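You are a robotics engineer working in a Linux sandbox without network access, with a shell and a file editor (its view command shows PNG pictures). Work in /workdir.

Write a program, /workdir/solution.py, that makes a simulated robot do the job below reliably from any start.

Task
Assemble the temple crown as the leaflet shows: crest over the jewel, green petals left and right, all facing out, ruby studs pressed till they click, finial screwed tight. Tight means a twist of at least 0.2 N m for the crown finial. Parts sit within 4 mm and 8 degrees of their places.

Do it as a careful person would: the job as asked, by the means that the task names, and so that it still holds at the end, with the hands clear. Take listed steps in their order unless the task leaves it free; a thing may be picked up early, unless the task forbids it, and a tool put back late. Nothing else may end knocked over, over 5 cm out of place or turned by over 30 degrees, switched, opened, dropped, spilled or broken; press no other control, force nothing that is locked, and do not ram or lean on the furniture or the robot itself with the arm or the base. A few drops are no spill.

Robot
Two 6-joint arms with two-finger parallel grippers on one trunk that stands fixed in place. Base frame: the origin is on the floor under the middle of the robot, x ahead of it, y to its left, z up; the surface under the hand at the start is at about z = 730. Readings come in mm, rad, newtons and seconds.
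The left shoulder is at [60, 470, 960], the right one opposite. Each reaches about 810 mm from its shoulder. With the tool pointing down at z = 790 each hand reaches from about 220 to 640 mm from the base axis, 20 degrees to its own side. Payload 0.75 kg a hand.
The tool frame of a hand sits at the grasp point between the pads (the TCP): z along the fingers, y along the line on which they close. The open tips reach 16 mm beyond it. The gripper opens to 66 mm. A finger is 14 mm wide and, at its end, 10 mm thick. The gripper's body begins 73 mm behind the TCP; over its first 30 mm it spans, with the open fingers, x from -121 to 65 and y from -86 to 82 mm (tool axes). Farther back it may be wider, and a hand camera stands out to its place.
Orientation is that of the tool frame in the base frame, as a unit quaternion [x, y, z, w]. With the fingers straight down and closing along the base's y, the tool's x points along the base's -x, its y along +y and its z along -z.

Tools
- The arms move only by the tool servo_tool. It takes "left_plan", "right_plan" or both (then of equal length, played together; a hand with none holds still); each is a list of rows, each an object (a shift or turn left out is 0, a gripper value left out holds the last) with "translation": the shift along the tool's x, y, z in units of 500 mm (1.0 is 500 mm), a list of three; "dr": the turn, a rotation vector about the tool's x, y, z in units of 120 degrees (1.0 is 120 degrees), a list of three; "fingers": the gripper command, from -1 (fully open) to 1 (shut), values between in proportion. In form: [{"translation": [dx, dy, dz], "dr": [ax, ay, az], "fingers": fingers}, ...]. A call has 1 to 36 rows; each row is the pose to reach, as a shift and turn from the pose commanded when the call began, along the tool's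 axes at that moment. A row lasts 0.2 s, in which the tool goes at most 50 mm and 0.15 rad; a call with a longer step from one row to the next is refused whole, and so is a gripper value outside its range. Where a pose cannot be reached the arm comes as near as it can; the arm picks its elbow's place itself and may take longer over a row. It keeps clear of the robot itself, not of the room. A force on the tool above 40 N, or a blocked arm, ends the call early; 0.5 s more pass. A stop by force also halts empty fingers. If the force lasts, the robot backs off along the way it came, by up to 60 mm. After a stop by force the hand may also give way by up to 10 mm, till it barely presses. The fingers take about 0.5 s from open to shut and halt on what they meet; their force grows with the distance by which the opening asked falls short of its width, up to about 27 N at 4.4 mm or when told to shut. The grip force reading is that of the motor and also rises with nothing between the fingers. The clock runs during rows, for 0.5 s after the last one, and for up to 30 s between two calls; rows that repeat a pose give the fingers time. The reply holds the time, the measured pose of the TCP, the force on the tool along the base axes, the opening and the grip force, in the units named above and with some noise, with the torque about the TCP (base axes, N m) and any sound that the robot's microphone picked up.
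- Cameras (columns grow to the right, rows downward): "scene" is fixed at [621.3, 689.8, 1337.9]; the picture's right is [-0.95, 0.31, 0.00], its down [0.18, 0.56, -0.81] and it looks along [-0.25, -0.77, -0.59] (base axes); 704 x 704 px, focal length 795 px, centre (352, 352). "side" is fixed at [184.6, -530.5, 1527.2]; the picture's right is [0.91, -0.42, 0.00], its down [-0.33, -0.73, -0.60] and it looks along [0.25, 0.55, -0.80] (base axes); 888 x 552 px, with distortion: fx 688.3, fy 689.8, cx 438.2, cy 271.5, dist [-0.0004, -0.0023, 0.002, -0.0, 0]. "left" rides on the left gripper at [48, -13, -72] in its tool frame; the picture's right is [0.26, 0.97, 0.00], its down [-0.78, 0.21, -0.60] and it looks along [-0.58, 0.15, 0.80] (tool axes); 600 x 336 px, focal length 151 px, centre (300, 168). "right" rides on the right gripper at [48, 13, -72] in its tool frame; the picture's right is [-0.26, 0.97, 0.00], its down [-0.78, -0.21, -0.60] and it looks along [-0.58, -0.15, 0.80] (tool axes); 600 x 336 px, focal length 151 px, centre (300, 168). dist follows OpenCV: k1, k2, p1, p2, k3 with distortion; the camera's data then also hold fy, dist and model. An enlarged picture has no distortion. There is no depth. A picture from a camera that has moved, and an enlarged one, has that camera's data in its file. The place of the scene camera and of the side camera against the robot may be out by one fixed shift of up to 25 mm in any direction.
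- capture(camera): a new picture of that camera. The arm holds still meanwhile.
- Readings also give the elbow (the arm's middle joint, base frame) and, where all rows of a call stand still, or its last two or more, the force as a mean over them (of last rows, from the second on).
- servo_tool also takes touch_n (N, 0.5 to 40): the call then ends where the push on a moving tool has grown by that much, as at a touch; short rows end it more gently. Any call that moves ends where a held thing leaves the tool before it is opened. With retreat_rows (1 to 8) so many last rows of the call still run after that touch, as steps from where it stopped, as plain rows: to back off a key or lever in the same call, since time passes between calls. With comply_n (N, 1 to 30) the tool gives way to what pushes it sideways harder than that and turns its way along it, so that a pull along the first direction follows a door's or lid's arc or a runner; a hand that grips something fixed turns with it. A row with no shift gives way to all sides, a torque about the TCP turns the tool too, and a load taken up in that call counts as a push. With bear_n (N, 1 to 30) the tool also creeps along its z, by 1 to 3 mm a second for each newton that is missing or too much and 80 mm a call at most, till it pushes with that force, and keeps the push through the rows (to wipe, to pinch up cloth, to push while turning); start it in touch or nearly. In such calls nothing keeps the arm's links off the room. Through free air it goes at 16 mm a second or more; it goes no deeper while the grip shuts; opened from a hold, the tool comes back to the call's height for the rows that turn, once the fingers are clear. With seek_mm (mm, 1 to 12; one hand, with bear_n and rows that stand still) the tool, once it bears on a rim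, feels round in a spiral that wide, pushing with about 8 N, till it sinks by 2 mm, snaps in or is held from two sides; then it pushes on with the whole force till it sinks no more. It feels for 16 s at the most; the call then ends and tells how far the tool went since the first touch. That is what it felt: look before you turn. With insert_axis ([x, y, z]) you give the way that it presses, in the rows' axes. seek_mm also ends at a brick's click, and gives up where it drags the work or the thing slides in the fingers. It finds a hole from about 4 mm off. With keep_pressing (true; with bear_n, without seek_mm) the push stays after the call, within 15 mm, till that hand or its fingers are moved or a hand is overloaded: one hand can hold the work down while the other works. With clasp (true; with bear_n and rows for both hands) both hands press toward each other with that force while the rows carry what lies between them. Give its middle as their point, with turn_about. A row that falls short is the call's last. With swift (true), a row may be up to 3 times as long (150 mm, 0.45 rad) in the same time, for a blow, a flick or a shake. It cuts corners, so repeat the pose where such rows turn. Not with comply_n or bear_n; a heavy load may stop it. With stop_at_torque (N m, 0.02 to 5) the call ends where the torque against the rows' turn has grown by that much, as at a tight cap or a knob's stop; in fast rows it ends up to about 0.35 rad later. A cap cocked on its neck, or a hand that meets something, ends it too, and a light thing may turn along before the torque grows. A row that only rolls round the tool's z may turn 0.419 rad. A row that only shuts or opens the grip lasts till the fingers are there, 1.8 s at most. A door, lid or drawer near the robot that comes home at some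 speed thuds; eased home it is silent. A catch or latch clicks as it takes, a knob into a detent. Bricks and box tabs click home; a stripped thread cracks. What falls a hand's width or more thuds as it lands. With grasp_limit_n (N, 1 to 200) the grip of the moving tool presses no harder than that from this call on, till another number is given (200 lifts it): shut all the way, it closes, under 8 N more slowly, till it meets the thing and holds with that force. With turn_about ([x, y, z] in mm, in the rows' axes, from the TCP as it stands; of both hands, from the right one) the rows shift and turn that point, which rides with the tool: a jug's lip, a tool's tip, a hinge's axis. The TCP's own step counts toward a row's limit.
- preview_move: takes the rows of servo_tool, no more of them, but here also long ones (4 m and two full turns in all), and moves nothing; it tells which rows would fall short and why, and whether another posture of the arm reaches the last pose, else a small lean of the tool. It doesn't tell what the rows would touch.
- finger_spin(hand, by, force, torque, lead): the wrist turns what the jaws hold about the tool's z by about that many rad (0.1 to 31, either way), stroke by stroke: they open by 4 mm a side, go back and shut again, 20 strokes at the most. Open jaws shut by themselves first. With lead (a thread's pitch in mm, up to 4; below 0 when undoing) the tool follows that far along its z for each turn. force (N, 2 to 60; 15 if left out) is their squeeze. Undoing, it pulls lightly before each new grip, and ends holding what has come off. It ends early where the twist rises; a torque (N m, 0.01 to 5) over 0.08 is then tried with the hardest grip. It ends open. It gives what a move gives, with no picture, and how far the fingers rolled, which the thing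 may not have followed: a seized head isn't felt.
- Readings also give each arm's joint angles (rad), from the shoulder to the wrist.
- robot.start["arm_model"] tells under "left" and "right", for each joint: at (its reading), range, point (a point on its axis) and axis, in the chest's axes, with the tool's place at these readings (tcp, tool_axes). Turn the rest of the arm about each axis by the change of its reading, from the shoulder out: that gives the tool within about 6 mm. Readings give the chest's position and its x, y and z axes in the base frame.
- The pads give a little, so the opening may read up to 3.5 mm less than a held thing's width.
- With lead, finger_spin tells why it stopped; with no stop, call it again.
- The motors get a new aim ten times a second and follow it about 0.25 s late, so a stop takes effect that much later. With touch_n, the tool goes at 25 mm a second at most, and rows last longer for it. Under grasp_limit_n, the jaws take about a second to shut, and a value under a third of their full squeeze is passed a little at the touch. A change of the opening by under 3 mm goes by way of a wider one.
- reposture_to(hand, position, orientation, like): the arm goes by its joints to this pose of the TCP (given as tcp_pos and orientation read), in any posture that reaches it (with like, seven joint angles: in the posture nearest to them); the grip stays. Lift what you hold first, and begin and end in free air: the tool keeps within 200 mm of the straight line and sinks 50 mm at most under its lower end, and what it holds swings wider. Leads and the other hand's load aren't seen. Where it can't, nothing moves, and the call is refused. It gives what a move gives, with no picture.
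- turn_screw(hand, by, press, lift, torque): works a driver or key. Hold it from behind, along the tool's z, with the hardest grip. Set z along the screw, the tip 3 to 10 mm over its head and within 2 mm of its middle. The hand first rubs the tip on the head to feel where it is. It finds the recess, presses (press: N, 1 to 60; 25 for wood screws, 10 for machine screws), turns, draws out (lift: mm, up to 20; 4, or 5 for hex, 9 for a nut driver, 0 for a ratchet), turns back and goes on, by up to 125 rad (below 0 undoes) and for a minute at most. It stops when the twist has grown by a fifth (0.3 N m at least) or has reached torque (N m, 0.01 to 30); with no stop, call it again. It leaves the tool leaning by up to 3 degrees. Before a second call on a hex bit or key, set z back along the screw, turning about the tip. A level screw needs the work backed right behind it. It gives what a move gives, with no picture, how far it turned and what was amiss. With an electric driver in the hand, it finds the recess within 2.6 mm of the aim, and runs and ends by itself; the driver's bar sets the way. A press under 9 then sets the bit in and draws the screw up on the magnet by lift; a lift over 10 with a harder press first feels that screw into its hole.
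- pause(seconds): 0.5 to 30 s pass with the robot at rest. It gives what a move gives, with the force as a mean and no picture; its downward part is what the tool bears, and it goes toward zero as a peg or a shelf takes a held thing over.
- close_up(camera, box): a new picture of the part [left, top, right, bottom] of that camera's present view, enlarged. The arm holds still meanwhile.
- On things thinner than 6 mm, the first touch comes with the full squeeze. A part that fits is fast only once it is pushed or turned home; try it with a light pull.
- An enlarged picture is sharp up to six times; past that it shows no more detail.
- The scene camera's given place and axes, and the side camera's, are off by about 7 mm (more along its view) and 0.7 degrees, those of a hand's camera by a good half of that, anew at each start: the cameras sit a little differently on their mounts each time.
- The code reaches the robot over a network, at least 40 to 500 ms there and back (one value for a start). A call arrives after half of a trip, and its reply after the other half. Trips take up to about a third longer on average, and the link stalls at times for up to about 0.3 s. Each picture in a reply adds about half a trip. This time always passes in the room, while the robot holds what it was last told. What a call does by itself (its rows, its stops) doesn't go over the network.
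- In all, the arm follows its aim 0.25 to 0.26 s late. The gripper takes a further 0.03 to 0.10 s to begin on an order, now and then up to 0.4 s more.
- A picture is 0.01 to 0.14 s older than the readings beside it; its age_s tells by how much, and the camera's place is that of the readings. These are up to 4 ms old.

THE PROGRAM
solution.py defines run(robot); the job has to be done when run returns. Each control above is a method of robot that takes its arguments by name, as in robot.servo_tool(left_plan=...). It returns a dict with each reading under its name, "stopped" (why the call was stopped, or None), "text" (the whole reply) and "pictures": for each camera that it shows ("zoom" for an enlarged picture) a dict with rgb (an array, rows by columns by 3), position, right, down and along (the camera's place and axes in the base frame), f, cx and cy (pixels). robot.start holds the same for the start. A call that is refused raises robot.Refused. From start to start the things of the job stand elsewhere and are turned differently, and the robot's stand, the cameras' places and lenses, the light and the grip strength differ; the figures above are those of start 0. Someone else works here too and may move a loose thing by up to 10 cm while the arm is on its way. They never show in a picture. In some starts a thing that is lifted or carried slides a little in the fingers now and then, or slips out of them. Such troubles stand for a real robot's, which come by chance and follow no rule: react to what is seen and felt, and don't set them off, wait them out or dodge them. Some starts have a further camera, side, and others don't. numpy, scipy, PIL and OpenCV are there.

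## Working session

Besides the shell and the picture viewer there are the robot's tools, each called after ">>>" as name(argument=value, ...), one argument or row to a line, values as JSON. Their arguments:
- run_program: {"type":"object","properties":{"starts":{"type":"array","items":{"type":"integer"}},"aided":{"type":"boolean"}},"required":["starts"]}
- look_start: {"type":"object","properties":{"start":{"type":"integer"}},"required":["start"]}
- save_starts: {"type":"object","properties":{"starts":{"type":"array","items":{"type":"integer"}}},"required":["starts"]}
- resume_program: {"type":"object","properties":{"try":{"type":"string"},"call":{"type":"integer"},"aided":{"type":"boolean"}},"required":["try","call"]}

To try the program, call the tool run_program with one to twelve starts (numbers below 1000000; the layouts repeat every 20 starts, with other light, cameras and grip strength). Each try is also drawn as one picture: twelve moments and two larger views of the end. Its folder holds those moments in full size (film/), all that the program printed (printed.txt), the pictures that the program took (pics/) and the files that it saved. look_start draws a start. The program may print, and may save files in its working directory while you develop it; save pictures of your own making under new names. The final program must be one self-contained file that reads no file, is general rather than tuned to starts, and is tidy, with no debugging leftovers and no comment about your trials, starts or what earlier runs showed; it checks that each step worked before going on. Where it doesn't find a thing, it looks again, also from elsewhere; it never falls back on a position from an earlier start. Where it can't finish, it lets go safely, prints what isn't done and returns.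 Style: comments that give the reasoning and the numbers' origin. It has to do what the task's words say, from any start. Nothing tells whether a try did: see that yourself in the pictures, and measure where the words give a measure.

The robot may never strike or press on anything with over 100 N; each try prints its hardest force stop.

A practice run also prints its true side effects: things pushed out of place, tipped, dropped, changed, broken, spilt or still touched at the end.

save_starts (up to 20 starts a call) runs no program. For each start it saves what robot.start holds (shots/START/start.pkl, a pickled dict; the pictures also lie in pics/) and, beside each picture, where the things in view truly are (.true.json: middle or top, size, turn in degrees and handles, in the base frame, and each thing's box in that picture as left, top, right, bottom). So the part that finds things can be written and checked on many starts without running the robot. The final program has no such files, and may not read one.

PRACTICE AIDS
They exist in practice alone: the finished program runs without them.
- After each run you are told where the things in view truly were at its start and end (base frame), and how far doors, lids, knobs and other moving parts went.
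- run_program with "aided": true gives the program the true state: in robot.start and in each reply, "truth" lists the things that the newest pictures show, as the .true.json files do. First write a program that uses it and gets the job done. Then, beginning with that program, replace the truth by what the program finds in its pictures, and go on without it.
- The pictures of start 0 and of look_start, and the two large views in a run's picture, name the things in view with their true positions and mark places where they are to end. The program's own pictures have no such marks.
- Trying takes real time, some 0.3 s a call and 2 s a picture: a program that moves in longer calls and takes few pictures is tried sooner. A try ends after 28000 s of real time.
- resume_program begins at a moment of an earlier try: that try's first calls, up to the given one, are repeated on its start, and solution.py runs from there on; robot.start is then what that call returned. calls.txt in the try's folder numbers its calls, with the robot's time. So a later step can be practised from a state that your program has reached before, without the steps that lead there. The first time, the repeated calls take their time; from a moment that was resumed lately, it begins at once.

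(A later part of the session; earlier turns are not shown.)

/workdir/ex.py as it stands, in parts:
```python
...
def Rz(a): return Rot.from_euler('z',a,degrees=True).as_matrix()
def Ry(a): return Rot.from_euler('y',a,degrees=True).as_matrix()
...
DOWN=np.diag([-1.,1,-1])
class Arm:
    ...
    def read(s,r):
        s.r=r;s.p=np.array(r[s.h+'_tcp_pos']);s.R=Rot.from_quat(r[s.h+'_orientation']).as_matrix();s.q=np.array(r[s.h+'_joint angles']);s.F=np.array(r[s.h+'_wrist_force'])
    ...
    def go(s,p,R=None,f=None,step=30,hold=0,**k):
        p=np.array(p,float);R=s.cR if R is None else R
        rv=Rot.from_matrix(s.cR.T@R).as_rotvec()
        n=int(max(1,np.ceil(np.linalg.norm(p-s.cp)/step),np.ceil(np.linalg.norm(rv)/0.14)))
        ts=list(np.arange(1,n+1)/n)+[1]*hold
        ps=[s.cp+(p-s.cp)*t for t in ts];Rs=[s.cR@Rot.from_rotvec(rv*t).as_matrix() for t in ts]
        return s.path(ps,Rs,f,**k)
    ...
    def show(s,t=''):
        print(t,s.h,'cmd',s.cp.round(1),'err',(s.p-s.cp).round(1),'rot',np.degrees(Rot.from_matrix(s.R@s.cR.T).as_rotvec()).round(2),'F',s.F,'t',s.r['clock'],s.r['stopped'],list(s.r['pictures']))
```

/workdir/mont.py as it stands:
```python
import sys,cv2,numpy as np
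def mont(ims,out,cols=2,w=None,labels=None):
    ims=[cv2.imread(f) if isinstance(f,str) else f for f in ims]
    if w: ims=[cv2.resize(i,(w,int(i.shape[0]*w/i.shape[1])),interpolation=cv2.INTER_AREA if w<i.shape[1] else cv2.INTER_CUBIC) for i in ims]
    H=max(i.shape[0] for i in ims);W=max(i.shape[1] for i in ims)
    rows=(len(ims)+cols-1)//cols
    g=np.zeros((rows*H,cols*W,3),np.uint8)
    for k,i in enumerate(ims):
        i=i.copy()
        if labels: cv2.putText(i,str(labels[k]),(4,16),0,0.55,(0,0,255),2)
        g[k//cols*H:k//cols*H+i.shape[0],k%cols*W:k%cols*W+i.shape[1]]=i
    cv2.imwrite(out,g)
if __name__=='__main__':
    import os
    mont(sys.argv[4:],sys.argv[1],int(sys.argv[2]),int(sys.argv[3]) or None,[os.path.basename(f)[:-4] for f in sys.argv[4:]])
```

>>> run_program(
  starts=[0],
)

```text
start 0: the program ran to its end; ended at 33 s after 41 calls; force stops 0; side effects: none; picture: runs/003_start0/film.png
truly, at the start (base frame, mm): red petal middle [342.0, -176.0, 780.0], turned -90.0 degrees; green petal middle [342.0, -246.0, 780.0], turned -90.0 degrees; red petal middle [342.0, -316.0, 780.0], turned -90.0 degrees; red petal middle [412.0, -176.0, 780.0], turned -90.0 degrees; red petal middle [412.0, -246.0, 780.0], turned -90.0 degrees; green petal middle [412.0, -316.0, 780.0], turned -90.0 degrees; gold crest middle [492.0, -186.0, 791.0], turned -90.0 degrees; halo middle [567.0, -301.0, 828.0], turned -90.0 degrees; wide tier middle [447.0, 105.0, 773.0], turned -7.0 degrees; round tier middle [314.0, 336.0, 761.0], turned 153.0 degrees; beaded ring middle [535.0, 222.0, 751.0], turned 102.0 degrees; small tier middle [493.0, 327.0, 758.0], turned 6.0 degrees; ruby stud middle [522.0, 24.0, 760.0], turned -90.0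 degrees; ruby stud middle [522.0, -26.0, 760.0], turned -90.0 degrees; ruby stud middle [522.0, -76.0, 760.0], turned -90.0 degrees; ruby stud middle [572.0, 24.0, 760.0], turned -90.0 degrees
truly, at the end (base frame, mm): red petal middle [342.0, -176.0, 780.0], turned -90.0 degrees; green petal middle [342.0, -246.0, 780.0], turned -90.0 degrees; red petal middle [342.0, -316.0, 780.0], turned -90.0 degrees; red petal middle [412.0, -176.0, 780.0], turned -90.0 degrees; red petal middle [412.0, -246.0, 780.0], turned -90.0 degrees; green petal middle [412.0, -316.0, 780.0], turned -90.0 degrees; gold crest middle [492.0, -186.0, 791.0], turned -90.0 degrees; halo middle [567.0, -301.0, 828.0], turned -90.0 degrees; wide tier middle [447.0, 105.0, 773.0], turned -7.0 degrees; round tier middle [314.0, 336.0, 761.0], turned 153.0 degrees; beaded ring middle [535.0, 222.0, 751.0], turned 102.0 degrees; small tier middle [493.0, 327.0, 758.0], turned 6.0 degrees; ruby stud middle [522.0, 24.0, 760.0], turned -90.0 degrees; ruby stud middle [522.0, -26.0, 760.0], turned -90.0 degrees; ruby stud middle [522.0, -76.0, 760.0], turned -90.0 degrees; ruby stud middle [572.0, 24.0, 760.0], turned -90.0 degrees
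[  4.8  -0.7 -12.6] rot [-1.15  0.8   0.23] F [5.6 8.3 2.2] t 17.4 None []
 right cmd [392. -26. 992.] err [  4.5  -0.7 -13.8] rot [-1.26  0.92  0.23] F [ 3.1  2.9 -1.5] t 18.1 None []
 right cmd [392. -26. 994.] err [  4.1  -0.9 -14.9] rot [-1.37  1.03  0.23] F [ 1.2 -0.4 -2.1] t 18.9 None []
 right cmd [392. -26. 996.] err [  4.7  -0.3 -13. ] rot [-1.15  0.8   0.23] F [ 2.2  1.6 -1.2] t 19.7 None []
 right cmd [392. -26. 998.] err [  3.8  -0.8 -14.1] rot [-1.37  1.03  0.23] F [-0.6 -0.7 -2.4] t 20.6 None []
 right cmd [ 392.  -26. 1000.] err [ 3.5 -1.4  0.7] rot [-0.11 -0.    0.23] F [-1.3 -3.5 -0.1] t 21.5 None []
 right cmd [392. -26. 998.] err [ 3.7 -1.   0.1] rot [-0.34  0.23  0.23] F [-1.7 -2.4  0.5] t 22.3 None []
 right cmd [392. -26. 996.] err [ 4.7  0.6 -9.2] rot [-0.8   0.46  0.23] F [3.7 5.4 0.4] t 23.1 None []
 right cmd [392. -26. 994.] err [  3.5  -0.7 -12.5] rot [-1.37  1.03  0.23] F [-0.4 -0.3 -1.1] t 23.9 None []
 right cmd [392. -26. 992.] err [  3.6  -0.6 -10.6] rot [-1.15  0.8   0.23] F [3.3 3.4 0.4] t 24.6 None []
 right cmd [392. -26. 990.] err [ 4.1  0.  -8.8] rot [-0.92  0.57  0.23] F [5.7 7.6 1.1] t 25.4 None []
 right cmd [392. -26. 990.] err [ 3.9  0.2 -8.7] rot [-0.8   0.57 -0.23] F [6.  6.2 1.6] t 26.8 None []
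32.9 0.2
 right cmd [392. -26. 990.] err [ 3.7  0.4 -8.5] rot [-0.8   0.69 -0.23] F [3.2 2.9 0.5] t 28.3 None []
5.9 0.1
 right cmd [392. -26. 990.] err [ 3.9  0.  -8.5] rot [-0.92  0.46 -0.23] F [4.4 6.5 0.7] t 29.7 None []
0.0 21.4
 right cmd [392. -26. 990.] err [ 3.7  0.3 -8.3] rot [-0.92  0.46 -0.23] F [ 3.7  3.4 -0.3] t 31.4 None []
65.9 0.1
clock: 32.6
left_tcp_pos: [299.9, 330.4, 999.6]
left_orientation: [0.001, 1.0, -0.005, 0.0]
left_wrist_force: [1.4, -1.4, 0.7]
left_mean force: [1.06, -0.9, -0.25]
left_moment: [-0.01, -0.02, 0.06]
left_gripper_width: 66.0
left_finger_force: 0.1
left_joint angles: [0.52, -0.248, 0.0, 2.04, 0.009, 1.346, 0.517]
left_elbow: [45.5, 480.5, 1264.8]
right_tcp_pos: [395.8, -25.7, 981.8]
right_orientation: [0.002, 1.0, -0.008, -0.004]
right_wrist_force: [3.3, 3.4, 0.1]
right_mean force: [2.96, 3.69, 0.56]
right_moment: [0.02, -0.09, 0.02]
right_gripper_width: 65.9
right_finger_force: 0.0
right_joint angles: [0.925, 0.897, 0.0, 0.401, -0.002, 1.862, 0.927]
right_elbow: [225.1, -251.3, 1100.2]
chest position: [-0.1, -0.0, 960.0]
chest axes: [[1.0, 0.0, 0.0], [0.0, 1.0, 0.0], [0.0, 0.0, 1.0]]
{'stopped': None, 'text': 'every row is in reach', 'every row is in reach': '', 'pictures': {}}
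```

```bash
cd /workdir; cut -c1-260 runs/003_start0/printed.txt | head -60; ls runs/003_start0/pics/*.png;  P=runs/003_start0/pics; python3 mont.py v/a.png 3 0 $P/00[1-9]*.png $P/0[1-9]*.png
```

```text
 left cmd [ 300.  330. 1000.] err [ 1.6 -1.8  0.8] rot [-0.46 -0.23  0.  ] F [ 2.1 -3.2  1.9] t 2.2 None []
clock: 2.2
left_tcp_pos: [301.6, 328.2, 1000.8]
left_orientation: [0.0, 1.0, -0.004, 0.002]
left_wrist_force: [2.1, -3.2, 1.9]
left_moment: [-0.01, -0.09, 0.08]
left_gripper_width: 66.0
left_finger_force: 0.0
left_joint angles: [0.527, -0.241, 0.0, 2.032, 0.005, 1.346, 0.524]
left_elbow: [48.4, 476.5, 1262.9]
right_tcp_pos: [300.1, -188.0, 1075.7]
right_orientation: [-0.003, 1.0, -0.008, -0.005]
right_wrist_force: [-0.6, -0.7, -0.9]
right_moment: [0.05, 0.01, 0.03]
right_gripper_width: 65.8
right_finger_force: 0.1
right_joint angles: [0.867, 0.052, 0.0, 1.456, -0.002, 1.653, 0.862]
right_elbow: [109.8, -415.3, 1256.7]
left joints allow a turn about the tool's z of: [3.491, -2.443]
chest position: [-0.1, -0.0, 960.0]
chest axes: [[1.0, 0.0, 0.0], [0.0, 1.0, 0.0], [0.0, 0.0, 1.0]]
1.147454023361206
 right cmd [392. -26. 990.] err [ 2.6 -3.4 -2.2] rot [-0.8   0.46  0.23] F [-5.2 -7.6 -2.2] t 4.2 None []
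1.1593573093414307 3.00 times; it has an f, cx and cy of its own dict_keys(['stopped', 'text', '3.00 times; it has an f, cx and cy of its own', 'pictures'])
0.7014906406402588 6.00 times; it has an f, cx and cy of its own dict_keys(['stopped', 'text', '6.00 times; it has an f, cx and cy of its own', 'pictures'])
1.154768705368042 taken dict_keys(['stopped', 'text', 'taken', 'pictures'])
 right cmd [393. -26. 990.] err [ 3.4 -0.8  1.2] rot [-0.11 -0.    0.23] F [-3.3 -4.4 -1.1] t 5.3 None []
 right cmd [394. -26. 990.] err [ 2.4 -0.7  0.9] rot [-0.23 -0.    0.23] F [-4.  -6.1 -1.7] t 6.1 None []
 right cmd [395. -26. 990.] err [ 2.   0.3 -2.1] rot [-0.57  0.34  0.23] F [-1.  -2.5 -1. ] t 6.8 None []
 right cmd [396. -26. 990.] err [ 1.9  1.4 -0.1] rot [-0.11 -0.    0.23] F [-0.2 -0.8  0.6] t 7.7 None []
 right cmd [397. -26. 990.] err [0.8 1.1 0.6] rot [-0.34  0.11  0.23] F [-1.3 -2.6  0.5] t 8.7 None []
 right cmd [398. -26. 990.] err [0.1 1.8 0.4] rot [-0.11 -0.    0.23] F [0.7 0.4 0.8] t 9.5 None []
 right cmd [399. -26. 990.] err [-0.9  1.8  0.3] rot [-0.23 -0.    0.23] F [-0.3 -0.1  1.2] t 10.3 None []
 right cmd [400. -26. 990.] err [-1.3  1.5  1.5] rot [ 0.   -0.11  0.23] F [-3.  -3.2  0.2] t 11.0 None []
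 right cmd [399. -26. 990.] err [-0.6  1.   0.3] rot [-0.34  0.11  0.23] F [-1.2 -2.3  0.9] t 11.8 None []
 right cmd [398. -26. 990.] err [ 1.2  1.8 -4.5] rot [-0.46  0.34  0.23] F [ 1.2  1.1 -0.5] t 12.6 None []
 right cmd [397. -26. 990.] err [  2.    1.7 -11.3] rot [-1.03  0.69  0.23] F [ 3.7  3.5 -0.9] t 13.4 None []
 right cmd [396. -26. 990.] err [  2.2   0.6 -13.7] rot [-1.26  0.92  0.11] F [ 3.   5.1 -1. ] t 14.2 None []
 right cmd [395. -26. 990.] err [  3.    0.2 -12.3] rot [-1.15  0.8   0.11] F [5.3 6.4 0. ] t 15.0 None []
 right cmd [394. -26. 990.] err [  3.5  -0.6 -13.2] rot [-1.26  0.92  0.11] F [ 6.1  7.  -0.2] t 15.8 None []
 right cmd [393. -26. 990.] err [  3.8  -0.8 -12.7] rot [-1.15  0.8   0.11] F [7.  9.  1.1] t 16.6 None []
 right cmd [392. -26. 990.] err [  4.8  -0.7 -12.6] rot [-1.15  0.8   0.23] F [5.6 8.3 2.2] t 17.4 None []
 right cmd [392. -26. 992.] err [  4.5  -0.7 -13.8] rot [-1.26  0.92  0.23] F [ 3.1  2.9 -1.5] t 18.1 None []
 right cmd [392. -26. 994.] err [  4.1  -0.9 -14.9] rot [-1.37  1.03  0.23] F [ 1.2 -0.4 -2.1] t 18.9 None []
 right cmd [392. -26. 996.] err [  4.7  -0.3 -13. ] rot [-1.15  0.8   0.23] F [ 2.2  1.6 -1.2] t 19.7 None []
 right cmd [392. -26. 998.] err [  3.8  -0.8 -14.1] rot [-1.37  1.03  0.23] F [-0.6 -0.7 -2.4] t 20.6 None []
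 right cmd [ 392.  -26. 1000.] err [ 3.5 -1.4  0.7] rot [-0.11 -0.    0.23] F [-1.3 -3.5 -0.1] t 21.5 None []
 right cmd [392. -26. 998.] err [ 3.7 -1.   0.1] rot [-0.34  0.23  0.23] F [-1.7 -2.4  0.5] t 22.3 None []
 right cmd [392. -26. 996.] err [ 4.7  0.6 -9.2] rot [-0.8   0.46  0.23] F [3.7 5.4 0.4] t 23.1 None []
 right cmd [392. -26. 994.] err [  3.5  -0.7 -12.5] rot [-1.37  1.03  0.23] F [-0.4 -0.3 -1.1] t 23.9 None []
 right cmd [392. -26. 992.] err [  3.6  -0.6 -10.6] rot [-1.15  0.8   0.23] F [3.3 3.4 0.4] t 24.6 None []
 right cmd [392. -26. 990.] err [ 4.1  0.  -8.8] rot [-0.92  0.57  0.23] F [5.7 7.6 1.1] t 25.4 None []
 right cmd [392. -26. 990.] err [ 3.9  0.2 -8.7] rot [-0.8   0.57 -0.23] F [6.  6.2 1.6] t 26.8 None []
32.9 0.2
 right cmd [392. -26. 990.] err [ 3.7  0.4 -8.5] rot [-0.8   0.69 -0.23] F [3.2 2.9 0.5] t 28.3 None []
5.9 0.1
 right cmd [392. -26. 990.] err [ 3.9  0.  -8.5] rot [-0.92  0.46 -0.23] F [4.4 6.5 0.7] t 29.7 None []
0.0 21.4
 right cmd [392. -26. 990.] err [ 3.7  0.3 -8.3] rot [-0.92  0.46 -0.23] F [ 3.7  3.4 -0.3] t 31.4 None []
65.9 0.1
runs/003_start0/pics/000_left.png
runs/003_start0/pics/000_right.png
runs/003_start0/pics/000_scene.png
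runs/003_start0/pics/000_side.png
runs/003_start0/pics/003_zoom.png
runs/003_start0/pics/004_zoom.png
runs/003_start0/pics/005_scene.png
runs/003_start0/pics/037_zoom.png
runs/003_start0/pics/039_zoom.png
runs/003_start0/pics/041_zoom.png
runs/003_start0/pics/043_zoom.png
```

```bash
cd /workdir; P=runs/003_start0/pics; python3 mont.py v/a.png 3 0 $P/00[34]_zoom.png $P/0[34][1-9]_zoom.png
```

```text
(no output)
```

View /workdir/v/a.png

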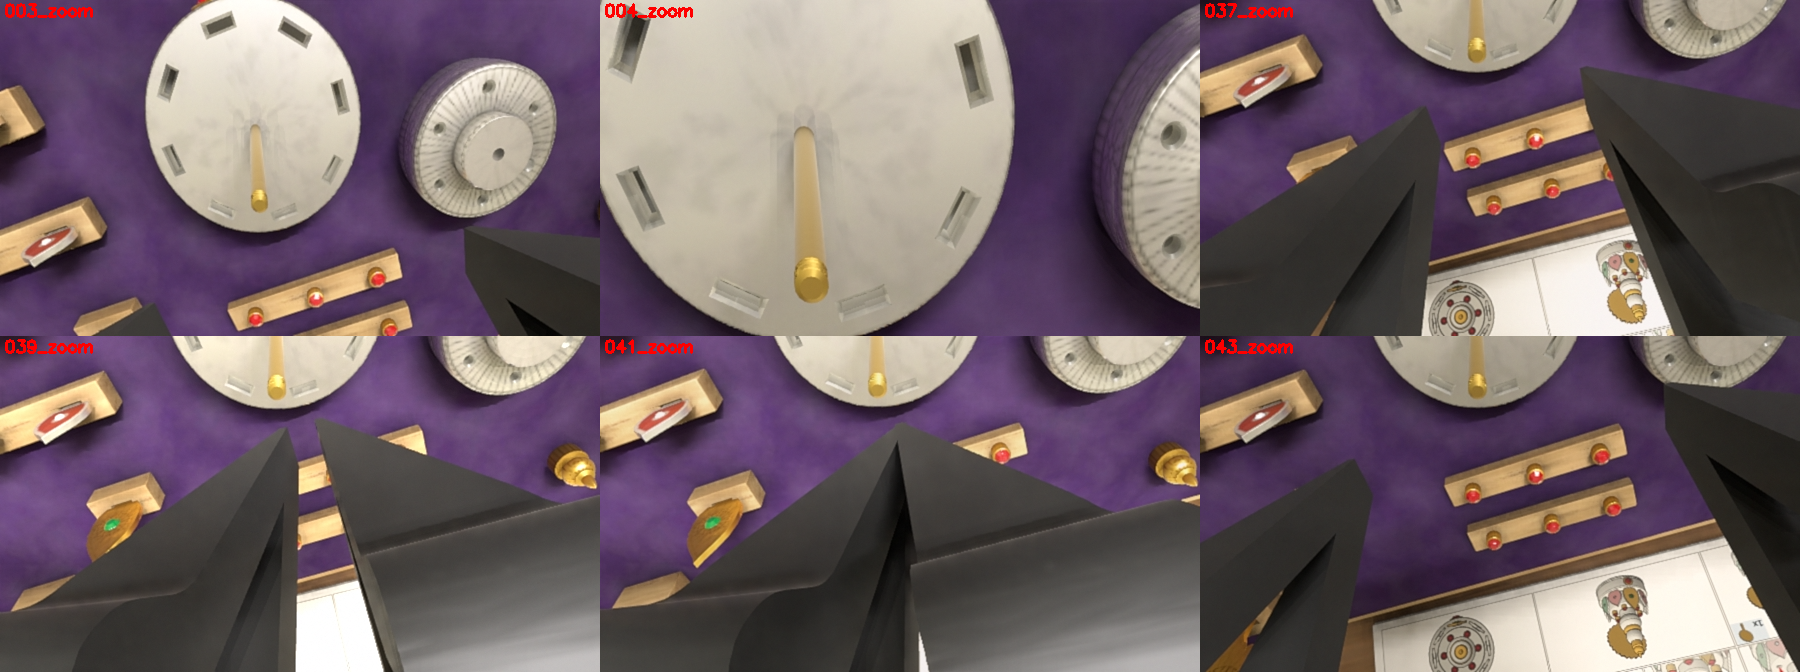

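```bash
cd /workdir; cat >> ex.py <<'E'
def rz(a): c,s=np.cos(a),np.sin(a);return np.array([[c,-s,0],[s,c,0],[0,0,1]])
def ry(a): c,s=np.cos(a),np.sin(a);return np.array([[c,0,s],[0,1,0],[-s,0,c]])
SH={'left':np.array([60,470,960.]),'right':np.array([60,-470,960.])}
L1=np.hypot(300,60);A1=np.arctan2(60,300);L2=300.;L3=199.7
def fk(h,q):
    sg=1 if h=='right' else -1
    R=rz(sg*q[0])@ry(q[1]);p=SH[h]+R@[60,0,300]
    R=R@ry(q[2]);p=p+R@[0,0,L2]
    R=R@rz(sg*q[3])@ry(q[4])@rz(sg*q[5])
    return p+R@[0,0,L3],R
def ik(h,p,R,flip=False):
    sg=1 if h=='right' else -1
    w=p-R[:,2]*L3-SH[h];az=np.arctan2(w[1],w[0]);r=np.hypot(w[0],w[1]);d=np.linalg.norm(w)
    c=(d*d-L1*L1-L2*L2)/(2*L1*L2)
    if abs(c)>1:return None
    e=np.arccos(c);q2=np.arctan2(r,w[2])-np.arctan2(L2*np.sin(e),L1+L2*np.cos(e))-A1;q3=e+A1
    M=(rz(az)@ry(q2+q3)).T@R
    s=-1 if flip else 1
    q5=s*np.arccos(np.clip(M[2,2],-1,1));q4=np.arctan2(s*M[1,2],s*M[0,2]);q6=np.arctan2(s*M[2,1],-s*M[2,0])
    return np.array([sg*az,q2,q3,sg*q4,q5,sg*q6])
def q6(q): return np.array(q)[[0,1,3,4,5,6]]
E
python3 -c "
from ex import *
for i in range(20):
    s=pickle.load(open(f'shots/{i}/start.pkl','rb'))
    for h in ['left','right']:
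        p=np.array(s[h+'_tcp_pos']);R=Rot.from_quat(s[h+'_orientation']).as_matrix()
        q=q6(s['arm_model'][h]['at'])
        P,RR=fk(h,q)
        if i<6:print(i,h,(P-p).round(1),(ik(h,p,R)-q).round(4),(q6(s[h+'_joint angles'])-q).round(4), s['arm_model'][h]['point'][1])
"
cat ex.py > solution.py; cat >> solution.py <<'E'
def run(robot):
    L=Arm(robot,'left');R=Arm(robot,'right')
    log=[]
    def rec(t):
        qc=ik('right',R.cp,R.cR);qm=ik('right',R.p,R.R)
        print(t,'e',(R.p-R.cp).round(1),'qc',((qc-q0)*1000).round(0),'dq',((qm-qc)*1000).round(0),'dqj',((q6(R.q)-qc)*1000).round(0),'F',R.F,R.r['clock'])
        log.append((t,qc,qm,R.r))
    L.go([300,330,1000],DOWN)
    R0=Rz(53)@Ry(-25)@DOWN
    R.go([350,-120,930],R0);q0=ik('right',R.cp,R.cR);print(q0);rec('arr')
    for k in range(3): R.read(robot.pause(seconds=0.5));rec('pause')
    for k in range(2): R.go(R.cp);rec('hold')
    for j in range(6):
        q=q0.copy()
        for d in [1]*6+[-1]*10+[1]*4:
            q[j]+=d*[0.002,0.002,0.004,0.005,0.005,0.005][j]
            R.go(*fk('right',q));rec(f'j{j}')
    pickle.dump(log,open('log.pkl','wb'))
E
```

```text
0 left [ 0.3 -0.3 -0. ] [ 0.0005 -0.0021  0.0033 -0.0014 -0.0017  0.002 ] [ 0.0005  0.001  -0.001   0.      0.     -0.0002] [60.0, 470.0, 0.0]
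0 right [0.3 0.5 0. ] [ 0.0006 -0.0025  0.0032 -0.0016 -0.0016 -0.0002] [ 0.0003  0.0003  0.0005 -0.0008  0.      0.0007] [60.0, -470.0, 0.0]
1 left [ 0.3 -0.2  0.2] [ 0.0009 -0.0024  0.0041 -0.0013 -0.0028  0.0006] [ 0.001  -0.0003 -0.0005 -0.0007  0.0011 -0.0002] [60.0, 470.0, 0.0]
1 right [ 0.1  0.3 -0.1] [-0.0002 -0.0009  0.0009 -0.0001  0.0004  0.    ] [ 0.0001 -0.0001  0.0008  0.001  -0.     -0.0006] [60.0, -470.0, 0.0]
2 left [ 0.3 -0.3 -0.1] [ 0.0006 -0.0009  0.0011 -0.0009  0.0006  0.0004] [ 0.0007  0.0007 -0.0004 -0.0004  0.0005 -0.0003] [60.0, 470.0, 0.0]
2 right [0. 0. 0.] [-0.0001 -0.001   0.0012  0.0001 -0.0016 -0.0004] [-0.0003  0.0001 -0.0002 -0.0007  0.0002  0.0003] [60.0, -470.0, 0.0]
3 left [ 0.2 -0.5  0. ] [ 0.     -0.0012  0.0017 -0.0006  0.0004 -0.0003] [ 0.0003  0.0003  0.0001  0.0004 -0.0002 -0.0008] [60.0, 470.0, 0.0]
3 right [ 0.3  0.3 -0. ] [ 0.0011 -0.0013  0.0017 -0.0019 -0.0003  0.0012] [-0.0006 -0.0004  0.0009 -0.0005 -0.0003 -0.0004] [60.0, -470.0, 0.0]
4 left [ 0.1 -0.2 -0.1] [ 0.0003 -0.0003  0.     -0.0006  0.0011  0.0009] [-0.0003 -0.0005 -0.0009 -0.0001  0.0006  0.0003] [60.0, 470.0, 0.0]
4 right [ 0.1  0.3 -0. ] [ 0.0001 -0.0015  0.002  -0.0009 -0.0011  0.0006] [ 0.0009 -0.0003  0.     -0.0005  0.0003  0.0003] [60.0, -470.0, 0.0]
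5 left [ 0.  -0.4 -0.2] [ 0.0006 -0.001   0.001  -0.0024  0.0005 -0.    ] [-0.0006 -0.001   0.0002  0.001  -0.0003 -0.    ] [60.0, 470.0, 0.0]
5 right [0.3 0.3 0. ] [ 0.0004 -0.0013  0.0016 -0.0007 -0.0004  0.0011] [-0.0005  0.0009  0.0003  0.0002 -0.0003 -0.0007] [60.0, -470.0, 0.0]
```

>>> run_program(
  starts=[0],
)

```text
start 0: the program ran to its end; ended at 102 s after 127 calls; force stops 0; side effects: none; picture: runs/004_start0/film.png
truly, at the start (base frame, mm): red petal middle [342.0, -176.0, 780.0], turned -90.0 degrees; green petal middle [342.0, -246.0, 780.0], turned -90.0 degrees; red petal middle [342.0, -316.0, 780.0], turned -90.0 degrees; red petal middle [412.0, -176.0, 780.0], turned -90.0 degrees; red petal middle [412.0, -246.0, 780.0], turned -90.0 degrees; green petal middle [412.0, -316.0, 780.0], turned -90.0 degrees; gold crest middle [492.0, -186.0, 791.0], turned -90.0 degrees; halo middle [567.0, -301.0, 828.0], turned -90.0 degrees; wide tier middle [447.0, 105.0, 773.0], turned -7.0 degrees; round tier middle [314.0, 336.0, 761.0], turned 153.0 degrees; beaded ring middle [535.0, 222.0, 751.0], turned 102.0 degrees; small tier middle [493.0, 327.0, 758.0], turned 6.0 degrees; ruby stud middle [522.0, 24.0, 760.0], turned -90.0 degrees; ruby stud middle [522.0, -26.0, 760.0], turned -90.0 degrees; ruby stud middle [522.0, -76.0, 760.0], turned -90.0 degrees; ruby stud middle [572.0, 24.0, 760.0], turned -90.0 degrees
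truly, at the end (base frame, mm): red petal middle [342.0, -176.0, 780.0], turned -90.0 degrees; green petal middle [342.0, -246.0, 780.0], turned -90.0 degrees; red petal middle [342.0, -316.0, 780.0], turned -90.0 degrees; red petal middle [412.0, -176.0, 780.0], turned -90.0 degrees; red petal middle [412.0, -246.0, 780.0], turned -90.0 degrees; green petal middle [412.0, -316.0, 780.0], turned -90.0 degrees; gold crest middle [492.0, -186.0, 791.0], turned -90.0 degrees; halo middle [567.0, -301.0, 828.0], turned -90.0 degrees; wide tier middle [447.0, 105.0, 773.0], turned -7.0 degrees; round tier middle [314.0, 336.0, 761.0], turned 153.0 degrees; beaded ring middle [535.0, 222.0, 751.0], turned 102.0 degrees; small tier middle [493.0, 327.0, 758.0], turned 6.0 degrees; ruby stud middle [522.0, 24.0, 760.0], turned -90.0 degrees; ruby stud middle [522.0, -26.0, 760.0], turned -90.0 degrees; ruby stud middle [522.0, -76.0, 760.0], turned -90.0 degrees; ruby stud middle [572.0, 24.0, 760.0], turned -90.0 degrees
dqj [ 1.  5. -8. -1. 11. -7.] F [-1.4 -0.9  0.3] 88.5
j5 e [-0.3 -0.3 -0.6] qc [ 0. -0.  0.  0. -0. 15.] dq [ 1.  3. -5. -3. 10. -7.] dqj [  1.   5.  -8.  -1.  13. -12.] F [-2.2 -2.9 -1.1] 89.2
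j5 e [-0.4 -0.3 -0.6] qc [ 0. -0.  0.  0. -0. 20.] dq [ 0.  4. -7. -1. 13. -3.] dqj [ 1.  5. -8. -1. 14. -4.] F [-1.8 -1.6  0.4] 90.0
j5 e [-0.3 -0.3 -0.5] qc [ 0. -0.  0.  0. -0. 25.] dq [ 0.  4. -7. -1. 14. -8.] dqj [ 1.  5. -8. -1. 14. -9.] F [-1.2 -2.5 -0.5] 90.8
j5 e [1.4 0.7 0.3] qc [ 0. -0.  0.  0. -0. 30.] dq [-0.  4. -6. -5.  2.  2.] dqj [ 1.  5. -8. -4.  2.  1.] F [1.5 0.8 0.2] 91.5
j5 e [ 0.1  0.7 -0.3] qc [ 0. -0.  0.  0. -0. 25.] dq [-1.  4. -5.  5.  5.  0.] dqj [ 1.  5. -8.  3.  7.  3.] F [-0.7 -0.6 -0.5] 92.3
j5 e [ 0.   0.7 -0.3] qc [ 0. -0.  0.  0. -0. 20.] dq [-1.  4. -5.  6.  5.  3.] dqj [ 1.  5. -8.  3.  7.  4.] F [-0.7  0.6  0.3] 93.1
j5 e [0.9 0.1 0.1] qc [ 0. -0.  0.  0. -0. 15.] dq [ 0.  4. -7. -6.  9. 12.] dqj [ 1.  5. -8. -6.  7.  9.] F [-1.4 -1.9 -0.1] 93.9
j5 e [0.9 0.1 0.1] qc [ 0. -0.  0.  0. -0. 10.] dq [ 0.  4. -7. -6.  9. 17.] dqj [ 1.  5. -8. -6.  7. 14.] F [-1.  -0.4  0.5] 94.7
j5 e [ 0.   0.5 -0.2] qc [ 0. -0.  0.  0. -0.  5.] dq [ 1.  3. -5. -1.  6. 10.] dqj [ 1.  5. -8.  1.  9.  7.] F [-2.5 -1.8  0. ] 95.4
j5 e [0.7 0.6 0. ] qc [ 0. -0.  0.  0. -0.  0.] dq [ 0.  4. -7. -3.  6. 11.] dqj [ 1.  5. -8. -1.  7.  9.] F [0.5 1.2 0.2] 96.2
j5 e [0.9 0.7 0.1] qc [ 0. -0.  0.  0. -0. -5.] dq [ 1.  4. -6. -4.  4. 17.] dqj [ 1.  5. -8. -2.  6. 14.] F [0.6 0.7 0.6] 97.0
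j5 e [ 0.3  0.5 -0.1] qc [  0.  -0.   0.   0.  -0. -10.] dq [-0.  4. -7.  1.  9. 12.] dqj [ 1.  5. -8. -1.  9. 12.] F [-1.1 -1.3 -0.4] 97.8
j5 e [ 0.9 -0.  -0.2] qc [  0.  -0.   0.   0.  -0. -15.] dq [ 1.  4. -6. -9.  6. 16.] dqj [  1.   5. -10.  -6.   9.  11.] F [-0.5 -0.3  1.1] 98.5
j5 e [ 0.1  0.5 -0.3] qc [  0.  -0.   0.   0.  -0. -20.] dq [-0.  4. -5.  2.  6.  4.] dqj [  1.   5. -10.   1.   9.   4.] F [-0.4 -0.4 -1.1] 99.3
j5 e [ 0.3  1.  -0.1] qc [  0.  -0.   0.   0.  -0. -15.] dq [-0.  4. -6.  4.  4. -2.] dqj [  1.   5. -10.   3.   7.  -1.] F [-0.4  0.4  1.1] 100.1
j5 e [0.5 1.3 0.2] qc [  0.  -0.   0.   0.  -0. -10.] dq [-0.  4. -7.  4.  5. -7.] dqj [ 1.  5. -8.  3.  6. -6.] F [ 0.1  0.8 -0.3] 100.9
j5 e [ 0.7  0.1 -0.3] qc [ 0. -0.  0.  0. -0. -5.] dq [-1.  4. -7. -1.  8. -6.] dqj [ 1.  5. -8. -4.  9. -2.] F [-1.2 -1.6 -0.1] 101.6
j5 e [ 0.   0.6 -0.1] qc [ 0. -0.  0.  0. -0.  0.] dq [-0.  4. -7.  3.  8. -7.] dqj [  1.   5. -10.   1.   9.  -7.] F [0.3 0.1 0.1] 102.4
```

```bash
cd /workdir; sed 's/ dq \[[^]]*\]//' runs/004_start0/printed.txt | sed 's/\.\([] ]\)/\1/g; s/  */ /g' | head -108
```

```text
[ 0.86835879 0.14715742 1.8977723 0.03898241 0.6613139 -0.08213665]
arr e [-0.1 2 5.4] qc [0 0 0 0 0 0] dqj [ 3 -4 -11 -2 11 9] F [-0.3 1.1 2.8] 4.4
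pause e [0 2.2 4.8] qc [0 0 0 0 0 0] dqj [ 3 -4 -11 1 7 5] F [0 0.7 1.8] 5.5
pause e [0 2 4.6] qc [0 0 0 0 0 0] dqj [ 3 -4 -10 1 7 5] F [0 0.3 2.5] 6.5
pause e [-0.1 1.9 4.4] qc [0 0 0 0 0 0] dqj [ 3 -2 -10 1 7 5] F [0 1.1 2 ] 7.6
hold e [-0.1 1.8 4.2] qc [0 0 0 0 0 0] dqj [ 3 -2 -10 1 7 5] F [0.3 0.9 1.3] 8.3
hold e [-0.1 1.7 4 ] qc [0 0 0 0 0 0] dqj [ 3 -2 -10 1 7 5] F [-0.6 0.8 1.5] 9.1
j0 e [0.6 0.9 3.9] qc [ 2 -0 0 0 0 0] dqj [ 1 -2 -10 1 7 5] F [ 0.1 -0.5 1.6] 9.9
j0 e [1.7 0.7 4 ] qc [ 4 0 -0 0 -0 0] dqj [-1 -2 -8 1 4 3] F [0.6 0.4 1.3] 10.8
j0 e [2.3 0.1 3.3] qc [ 6 -0 0 0 0 0] dqj [-3 -2 -6 1 2 0] F [1.1 1.1 2 ] 11.6
j0 e [ 2.9 -0.6 3.1] qc [ 8 -0 0 -0 0 0] dqj [-5 -2 -6 1 2 0] F [1.6 1 1.8] 12.3
j0 e [ 2.3 -1.2 2.3] qc [10 0 -0 0 -0 0] dqj [-5 -2 -3 -1 -1 0] F [1.8 0.9 1.6] 13.1
j0 e [ 2.1 -1.3 2 ] qc [12 -0 0 0 0 0] dqj [-4 -2 -3 -2 -1 2] F [1.5 1.5 1.3] 13.9
j0 e [ 1.3 -0.7 1.9] qc [10 0 -0 0 -0 0] dqj [-2 -2 -1 -2 -1 2] F [0.9 0.1 0.8] 14.7
j0 e [ 0.5 -0 1.8] qc [ 8 -0 0 -0 0 0] dqj [-0 -2 -1 -2 -1 2] F [-0.8 -0.2 0.9] 15.4
j0 e [-0.4 0.7 1.8] qc [ 6 -0 0 0 0 0] dqj [ 2 -2 -1 -1 -1 2] F [0.1 0.1 1.3] 16.2
j0 e [-1.2 1.2 1.7] qc [ 4 -0 0 -0 0 0] dqj [ 4 -2 -1 1 -1 2] F [-0.5 1.1 0.5] 17.0
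j0 e [-1.7 1.6 1.6] qc [ 2 -0 0 0 -0 -0] dqj [ 4 -2 -1 3 -1 -2] F [0.5 1.3 1.3] 17.8
j0 e [-1.6 1.7 1.5] qc [ 0 -0 0 0 -0 0] dqj [ 6 -2 -1 -1 -1 -4] F [-0.1 -0.6 1.4] 18.5
j0 e [-1.7 1.6 1.2] qc [-2 0 0 -0 -0 0] dqj [ 5 -2 -1 -1 -1 -4] F [0.8 1.9 0.7] 19.3
j0 e [-1.2 1.5 1.5] qc [-4 -0 0 0 -0 0] dqj [ 3 -2 -1 1 -1 -2] F [0.1 0.8 1 ] 20.1
j0 e [-1.1 1.2 1.2] qc [-6 -0 0 0 -0 0] dqj [ 4 -2 -1 3 -1 -4] F [-0.3 0.6 1.3] 20.9
j0 e [-1.4 1.5 1.1] qc [-8 -0 0 0 -0 0] dqj [ 6 -2 -1 -1 -1 -4] F [ 0.7 -0.3 1.1] 21.6
j0 e [-1.1 0.8 1 ] qc [-6 -0 0 0 -0 -0] dqj [ 2 -2 -1 3 -0 -4] F [-1.2 -2.1 0.6] 22.4
j0 e [-0.4 0.3 1 ] qc [-4 -0 0 0 -0 -0] dqj [-0 -2 -1 3 -0 -4] F [-1.5 -0.6 0.9] 23.2
j0 e [ 0.5 -0.8 0.9] qc [-2 -0 0 0 -0 0] dqj [-2 -2 -1 1 -0 -4] F [-0.9 -2.4 1.4] 24.0
j0 e [ 1.3 -1.5 0.9] qc [ 0 -0 0 0 -0 -0] dqj [-4 -2 -1 -1 -0 -4] F [-0.4 -1.4 1.5] 24.7
j1 e [ 1.3 -1.5 1.7] qc [-0 2 0 0 -0 -0] dqj [-4 -2 -1 -1 -0 -4] F [ 0.1 -1.4 0.2] 25.5
j1 e [ 1.2 -1.7 1 ] qc [ 0 4 0 0 -0 -0] dqj [-4 -1 -1 -1 2 -4] F [-2 -2.8 0.2] 26.3
j1 e [ 0.7 -1.9 0.7] qc [ 0 6 0 0 -0 0] dqj [-4 -1 -1 1 6 -4] F [-1.4 -2 -0.1] 27.1
j1 e [ 0.8 -1.7 1.6] qc [ 0 8 0 0 -0 0] dqj [-4 -3 -1 1 6 -4] F [-0.2 -0.6 1 ] 27.8
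j1 e [ 0.8 -1.7 2.5] qc [ 0 10 0 0 -0 0] dqj [-4 -5 -1 1 6 -4] F [-1.4 -1 1.4] 28.6
j1 e [ 1.4 -1.1 3.1] qc [-0 12 0 0 -0 -0] dqj [-4 -5 -1 1 2 -4] F [-0.8 -1.2 2.1] 29.4
j1 e [ 1.4 -1 2.1] qc [ 0 10 0 0 -0 0] dqj [-4 -3 -1 1 -0 -4] F [-1.2 -2 -0.1] 30.2
j1 e [ 1.4 -1 1.1] qc [ 0 8 0 -0 -0 0] dqj [-4 -1 -1 1 -0 -4] F [ 0.5 -1.1 0.3] 30.9
j1 e [ 0.4 -1.8 -0.1] qc [ 0 6 0 0 -0 -0] dqj [-2 1 -1 1 6 -4] F [-1.8 -2.3 -0.7] 31.7
j1 e [ 0.4 -1.8 -1 ] qc [ 0 4 0 0 -0 -0] dqj [-2 3 -1 1 7 -4] F [ 0.8 -0.6 -0.5] 32.5
j1 e [ 0.3 -1.8 -1.9] qc [ 0 2 0 0 -0 0] dqj [-2 5 -1 1 6 -4] F [-0.4 -0.1 -1.2] 33.3
j1 e [ 0 -2.1 -3 ] qc [ 0 -0 0 -0 -0 0] dqj [-2 7 -3 1 9 -4] F [-0.2 -1.3 -1.1] 34.0
j1 e [-0.3 -2.4 -4 ] qc [ 0 -2 0 0 -0 -0] dqj [-2 9 -3 1 11 -4] F [ 0.5 -0.5 -1 ] 34.8
j1 e [ 0.5 -2.7 -4.8] qc [-0 -4 0 0 -0 -0] dqj [-2 11 -3 -6 9 0] F [ 2.2 0.9 -0.9] 35.7
j1 e [-0 -2.4 -5.6] qc [ 0 -6 0 0 -0 -0] dqj [-2 13 -3 -1 9 0] F [-0.2 -0.1 -2.3] 36.5
j1 e [-0.4 -2.6 -6.8] qc [ 0 -8 0 0 -0 -0] dqj [-2 15 -3 -1 13 0] F [ 1.7 0.8 -1.9] 37.2
j1 e [-0.4 -2.5 -5.7] qc [ 0 -6 0 0 -0 0] dqj [-2 13 -3 -1 13 0] F [ 1.9 0 -0.6] 38.0
j1 e [-0.2 -2.2 -4.5] qc [-0 -4 0 0 -0 -0] dqj [-2 11 -3 -1 13 0] F [ 0.2 0.5 -0.8] 38.8
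j1 e [ 0.6 -1.3 -2.8] qc [-0 -2 0 0 -0 -0] dqj [-2 7 -3 -1 6 0] F [-1 0.4 -0.3] 39.6
j1 e [ 0.9 -0.8 -1.4] qc [ 0 -0 0 0 -0 0] dqj [-2 5 -3 -1 2 0] F [-0.3 1.3 0.7] 40.4
j2 e [ 2.4 0.2 -0.1] qc [ 0 -0 4 0 -0 0] dqj [-2 5 -7 -6 -0 0] F [ 0.5 1.2 -0.7] 41.1
j2 e [2.9 1.4 1.2] qc [ 0 -0 8 0 -0 0] dqj [ -2 5 -11 -1 -0 2] F [1.8 1.8 0.5] 41.9
j2 e [2.3 1 0.7] qc [-0 -0 12 0 -0 -0] dqj [-2 5 -9 -1 -0 2] F [1.7 1.7 0 ] 42.7
j2 e [3 0.4 1.1] qc [-0 -0 16 0 -0 -0] dqj [ -1 5 -10 -9 2 9] F [2.2 0.3 0.9] 43.5
j2 e [2.6 1.2 1.3] qc [-0 -0 20 0 -0 -0] dqj [ -1 5 -10 -9 2 10] F [1.4 0.5 0.6] 44.2
j2 e [2.3 1.4 1.1] qc [ 0 -0 24 0 -0 0] dqj [ -1 5 -11 -4 -0 10] F [1.2 1.8 0.8] 45.0
j2 e [ 1.1 0 -0.6] qc [-0 -0 20 0 -0 -0] dqj [-1 5 -5 -4 4 9] F [ 0.7 0.7 -1 ] 45.8
j2 e [-0.6 -1.3 -2.2] qc [-0 -0 16 0 -0 -0] dqj [-1 5 -3 -2 7 7] F [-2.1 -2.6 -0.5] 46.6
j2 e [-1.3 -1.3 -3 ] qc [-0 -0 12 0 -0 -0] dqj [-1 5 -1 3 7 7] F [-0.8 -1.1 -0.6] 47.3
j2 e [-1.6 -1.9 -3.9] qc [ 0 -0 8 0 -0 0] dqj [-1 5 3 3 2 0] F [-1.7 -1.4 -0.6] 48.1
j2 e [-2.2 -1.9 -4.4] qc [ 0 -0 4 0 -0 0] dqj [-1 5 6 3 4 -2] F [-2.1 -1.2 -3.1] 48.9
j2 e [-2.1 -2.8 -5.4] qc [ 0 -0 0 0 -0 0] dqj [-1 5 8 -1 2 -2] F [-0.4 -1.5 -1.2] 49.7
j2 e [-1.5 -2.5 -4.5] qc [-0 -0 -4 0 -0 -0] dqj [-1 5 5 -2 4 -2] F [-2.4 -1.6 -1.2] 50.5
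j2 e [-2 -1.7 -4.5] qc [-0 -0 -8 0 -0 -0] dqj [-1 5 4 3 4 -2] F [-0.8 -0.6 -0.3] 51.2
j2 e [-1.8 -2.5 -5.2] qc [ 0 -0 -12 0 -0 -0] dqj [-1 5 8 -1 -0 -2] F [-0.2 -2.8 -0.8] 52.0
j2 e [-1.9 -2.4 -5.1] qc [ 0 -0 -16 0 -0 0] dqj [ 1 5 6 -1 2 -2] F [-2.3 -2.5 -0.6] 52.8
j2 e [-0.9 -1.4 -3.3] qc [ 0 -0 -12 0 -0 -0] dqj [-1 5 2 -2 4 -2] F [-0.8 -1 -0.9] 53.5
j2 e [ 0.5 0.4 -1.6] qc [-0 -0 -8 0 -0 -0] dqj [-1 5 -2 -1 -3 -2] F [1.1 2.1 0.4] 54.3
j2 e [-0.3 1.2 -0.7] qc [-0 -0 -4 0 -0 -0] dqj [ 1 5 -6 8 4 -5] F [0.3 0.3 0 ] 55.1
j2 e [0.7 1.8 0.7] qc [ 0 -0 0 0 -0 -0] dqj [ -1 5 -10 5 4 -5] F [0.8 2.2 0.3] 55.9
j3 e [1 0.8 0.4] qc [-0 -0 0 5 -0 -0] dqj [ -1 5 -10 1 6 -5] F [0 1 0.2] 56.6
j3 e [1.1 0.3 0.3] qc [ 0 -0 0 10 -0 -0] dqj [ -1 5 -10 -4 7 -4] F [ 0.8 0.3 -0.2] 57.4
j3 e [1.3 1.3 0.5] qc [ 0 -0 0 15 -0 -0] dqj [ -1 5 -10 -2 4 -2] F [1.5 2.6 1.5] 58.2
j3 e [1.6 0.8 0.3] qc [ 0 -0 0 20 -0 -0] dqj [-1 5 -8 -7 2 -2] F [2 2.2 1.6] 59.0
j3 e [ 1.8 -0.1 -0 ] qc [-0 -0 0 25 -0 -0] dqj [ -1 5 -8 -10 6 2] F [ 0.7 0.5 -0.3] 59.8
j3 e [ 1.6 0.3 -0.1] qc [-0 -0 0 30 -0 -0] dqj [-1 5 -8 -8 2 2] F [2.9 2.3 0.3] 60.5
j3 e [ 1.2 0.6 -0.1] qc [ 0 -0 0 25 -0 -0] dqj [-1 5 -6 -3 2 2] F [1.4 2.1 0.4] 61.3
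j3 e [ 0.5 0.6 -0.3] qc [ 0 -0 0 20 -0 -0] dqj [-1 5 -6 0 4 2] F [ 1.1 1 -0.2] 62.1
j3 e [ 0.1 1 -0.3] qc [ 0 -0 0 15 -0 -0] dqj [-1 5 -6 5 4 2] F [-0.8 -0.4 -1.1] 62.9
j3 e [ 0.8 0.5 -0.5] qc [ 0 -0 0 10 -0 -0] dqj [-1 5 -6 -4 4 3] F [-1.5 -1.2 -0.9] 63.6
j3 e [-0.3 0.2 -0.6] qc [ 0 -0 0 5 -0 -0] dqj [-1 5 -6 3 9 3] F [ 0.1 0.7 -0.5] 64.4
j3 e [-0.1 1.1 -0.3] qc [ 0 -0 0 0 -0 0] dqj [-1 5 -6 8 4 -5] F [0.2 2 0.4] 65.2
j3 e [ 0.8 0.8 -0.1] qc [ 0 -0 0 -5 -0 0] dqj [-1 5 -6 1 2 -5] F [ 1.4 -1 0.8] 66.0
j3 e [ 0.2 0.8 -0.3] qc [ 0 -0 0 -10 -0 -0] dqj [-1 5 -6 6 4 -5] F [ 1.1 0.4 -0.1] 66.8
j3 e [-0.3 1.2 -0.3] qc [ 0 -0 0 -15 -0 -0] dqj [-1 5 -6 11 4 -5] F [ 0.3 0.3 -0.6] 67.5
j3 e [ 0.1 0.6 -0.3] qc [ 0 -0 0 -20 -0 -0] dqj [-1 5 -6 4 4 -4] F [ 1.3 1.2 -0.6] 68.3
j3 e [ 0.7 0.1 -0.4] qc [ 0 -0 0 -15 -0 -0] dqj [-1 5 -6 -3 4 -4] F [ 0.3 0.1 -0.2] 69.1
j3 e [ 0.6 0.2 -0.5] qc [ 0 -0 0 -10 -0 -0] dqj [-1 5 -6 -3 4 -2] F [1.5 2 0.5] 69.8
j3 e [ 1 -0.2 -0.6] qc [ 0 -0 0 -5 -0 -0] dqj [-1 5 -6 -6 4 -2] F [ 1.4 1.5 -0.1] 70.6
j3 e [ 0.9 -0.3 -0.6] qc [ 0 -0 0 0 -0 -0] dqj [-1 5 -6 -6 4 0] F [ 0.4 -0.5 -0.4] 71.4
j4 e [-0.1 0.2 -0.8] qc [ 0 -0 0 0 5 -0] dqj [-1 5 -6 1 6 0] F [-0.3 0.1 -0.2] 72.2
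j4 e [ 0.4 0 -0.8] qc [ 0 -0 0 0 10 -0] dqj [-1 5 -6 -2 4 0] F [ 0.7 -0.5 0.1] 73.0
j4 e [ 1 0.7 -0.4] qc [ 0 -0 0 0 15 -0] dqj [-1 5 -6 -2 -1 0] F [-0.6 -1.3 0.3] 73.7
j4 e [ 0.3 0.9 -0.4] qc [ 0 -0 0 0 20 -0] dqj [-1 5 -6 5 1 0] F [ 0.2 0.9 -0.5] 74.5
j4 e [ 0.7 0.3 -0.6] qc [ 0 -0 0 0 25 0] dqj [-1 5 -6 -2 3 0] F [-0.1 -0.4 0.1] 75.3
j4 e [ 0.8 0.1 -0.6] qc [ 0 -0 0 0 30 -0] dqj [-1 5 -6 -6 4 0] F [ 0.2 -0.8 -0.9] 76.0
j4 e [ 0.3 -0.6 -1 ] qc [ 0 -0 0 0 25 0] dqj [-1 5 -6 -6 9 0] F [-0.3 -0.7 -0.6] 76.8
j4 e [-0.1 -0 -0.8] qc [ 0 -0 0 0 20 0] dqj [ 1 5 -6 1 8 0] F [ 0.2 -0.7 0.3] 77.6
j4 e [-0.7 -0.7 -1.1] qc [ 0 -0 0 0 15 0] dqj [ 1 5 -6 1 13 0] F [-2.3 -2.4 0 ] 78.4
j4 e [ 0.6 -0.2 -0.6] qc [ 0 -0 0 0 10 0] dqj [-1 5 -6 -4 6 0] F [ 0.2 -0.3 -0.4] 79.1
j4 e [ 0.1 -0.7 -0.9] qc [ 0 -0 0 0 5 0] dqj [ 1 5 -6 -4 11 0] F [ 0.3 -1.2 0.5] 79.9
j4 e [ 0.1 0.4 -0.6] qc [ 0 -0 0 0 -0 0] dqj [ 1 5 -6 3 7 0] F [-1.6 0.5 0.1] 80.7
j4 e [-0.5 -0.2 -0.9] qc [ 0 -0 0 0 -5 0] dqj [ 1 5 -6 3 11 0] F [-1.4 -1 -0.6] 81.5
j4 e [ 0.4 -1 -1 ] qc [ 0 -0 0 0 -10 0] dqj [ 1 5 -6 -8 12 2] F [-0.1 -1.1 0.4] 82.2
j4 e [ 0.2 -0.1 -0.6] qc [ 0 -0 0 0 -15 0] dqj [ 1 5 -6 -2 8 2] F [ 0.3 0.7 -0.1] 83.0
j4 e [-0.4 -0.6 -0.8] qc [ 0 -0 0 0 -20 0] dqj [ 1 5 -6 -2 13 2] F [-3 -1.5 -0.1] 83.8
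j4 e [ 0.2 0.2 -0.4] qc [ 0 -0 0 0 -15 0] dqj [ 1 5 -6 -1 7 2] F [ 1.1 0.8 -0.1] 84.6
j4 e [ 0.8 0.4 -0.2] qc [ 0 -0 0 0 -10 0] dqj [ 1 5 -6 -4 5 2] F [ 0.4 -1.4 -0.1] 85.3
j4 e [1.4 1 0.3] qc [ 0 -0 0 0 -5 0] dqj [ 1 5 -6 -4 -0 2] F [-0.5 -1.1 -1.2] 86.1
j4 e [0.8 1 0 ] qc [ 0 -0 0 0 -0 0] dqj [ 1 5 -8 -1 2 2] F [-0.7 -0.2 -0.6] 86.9
j5 e [0.9 0.8 0 ] qc [ 0 -0 0 0 -0 5] dqj [ 1 5 -8 -2 2 -3] F [0.2 0 0.1] 87.7
```

```bash
cd /workdir
cat >> ex.py <<'E'
def proj(c,P):
    d=np.atleast_2d(P)-c['position'];z=d@c['along']
    return np.c_[d@c['right']/z*c['f']+c['cx'],d@c['down']/z*c['f']+c['cy']]
def zoom(robot,cam,c,P,k):
    u=proj(c,P)[0];h,w=c['rgb'].shape[:2];a=np.array([w,h])/k/2
    u=np.clip(u,a,np.array([w,h])-a)
    return robot.close_up(camera=cam,box=[float(x) for x in np.r_[u-a,u+a]])['pictures']['zoom']
E
cat ex.py > solution.py; cat >> solution.py <<'E'
def run(robot):
    L=Arm(robot,'left');R=Arm(robot,'right')
    log=[]
    sc=robot.start['pictures']['scene'];sd=robot.start['pictures']['side']
    L.go([300,330,1000],DOWN)
    P=np.array([330,-130,980.])
    for cam,c in [('side',sd)]:
      v=P-c['position'];v/=np.linalg.norm(v)
      print(v)
    # tool z square to the line of sight of the scene camera
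    v=P-sc['position'];v/=np.linalg.norm(v)
    z=np.array([0,0,-1.]);z-=v*(z@v);z/=np.linalg.norm(z)
    for k,(ang,f) in enumerate([(90,-1),(90,1),(0,1),(0,-1),(-90,-1)]):
        x=v;y=np.cross(z,x);Rm=np.c_[x,y,z]@Rz(ang)
        if k==0:R.go(P,DOWN@Rz(60))
        print(ik('right',P,Rm))
        R.go(P,Rm,f=f,hold=3);R.show()
        log.append((dict(R.r),zoom(robot,'scene',sc,P-Rm[:,2]*80,3),zoom(robot,'scene',sc,P-Rm[:,2]*30,6)))
    R.go([330,-200,1000],DOWN)
    pickle.dump(log,open('log.pkl','wb'))
E
```

```text
(no output)
```

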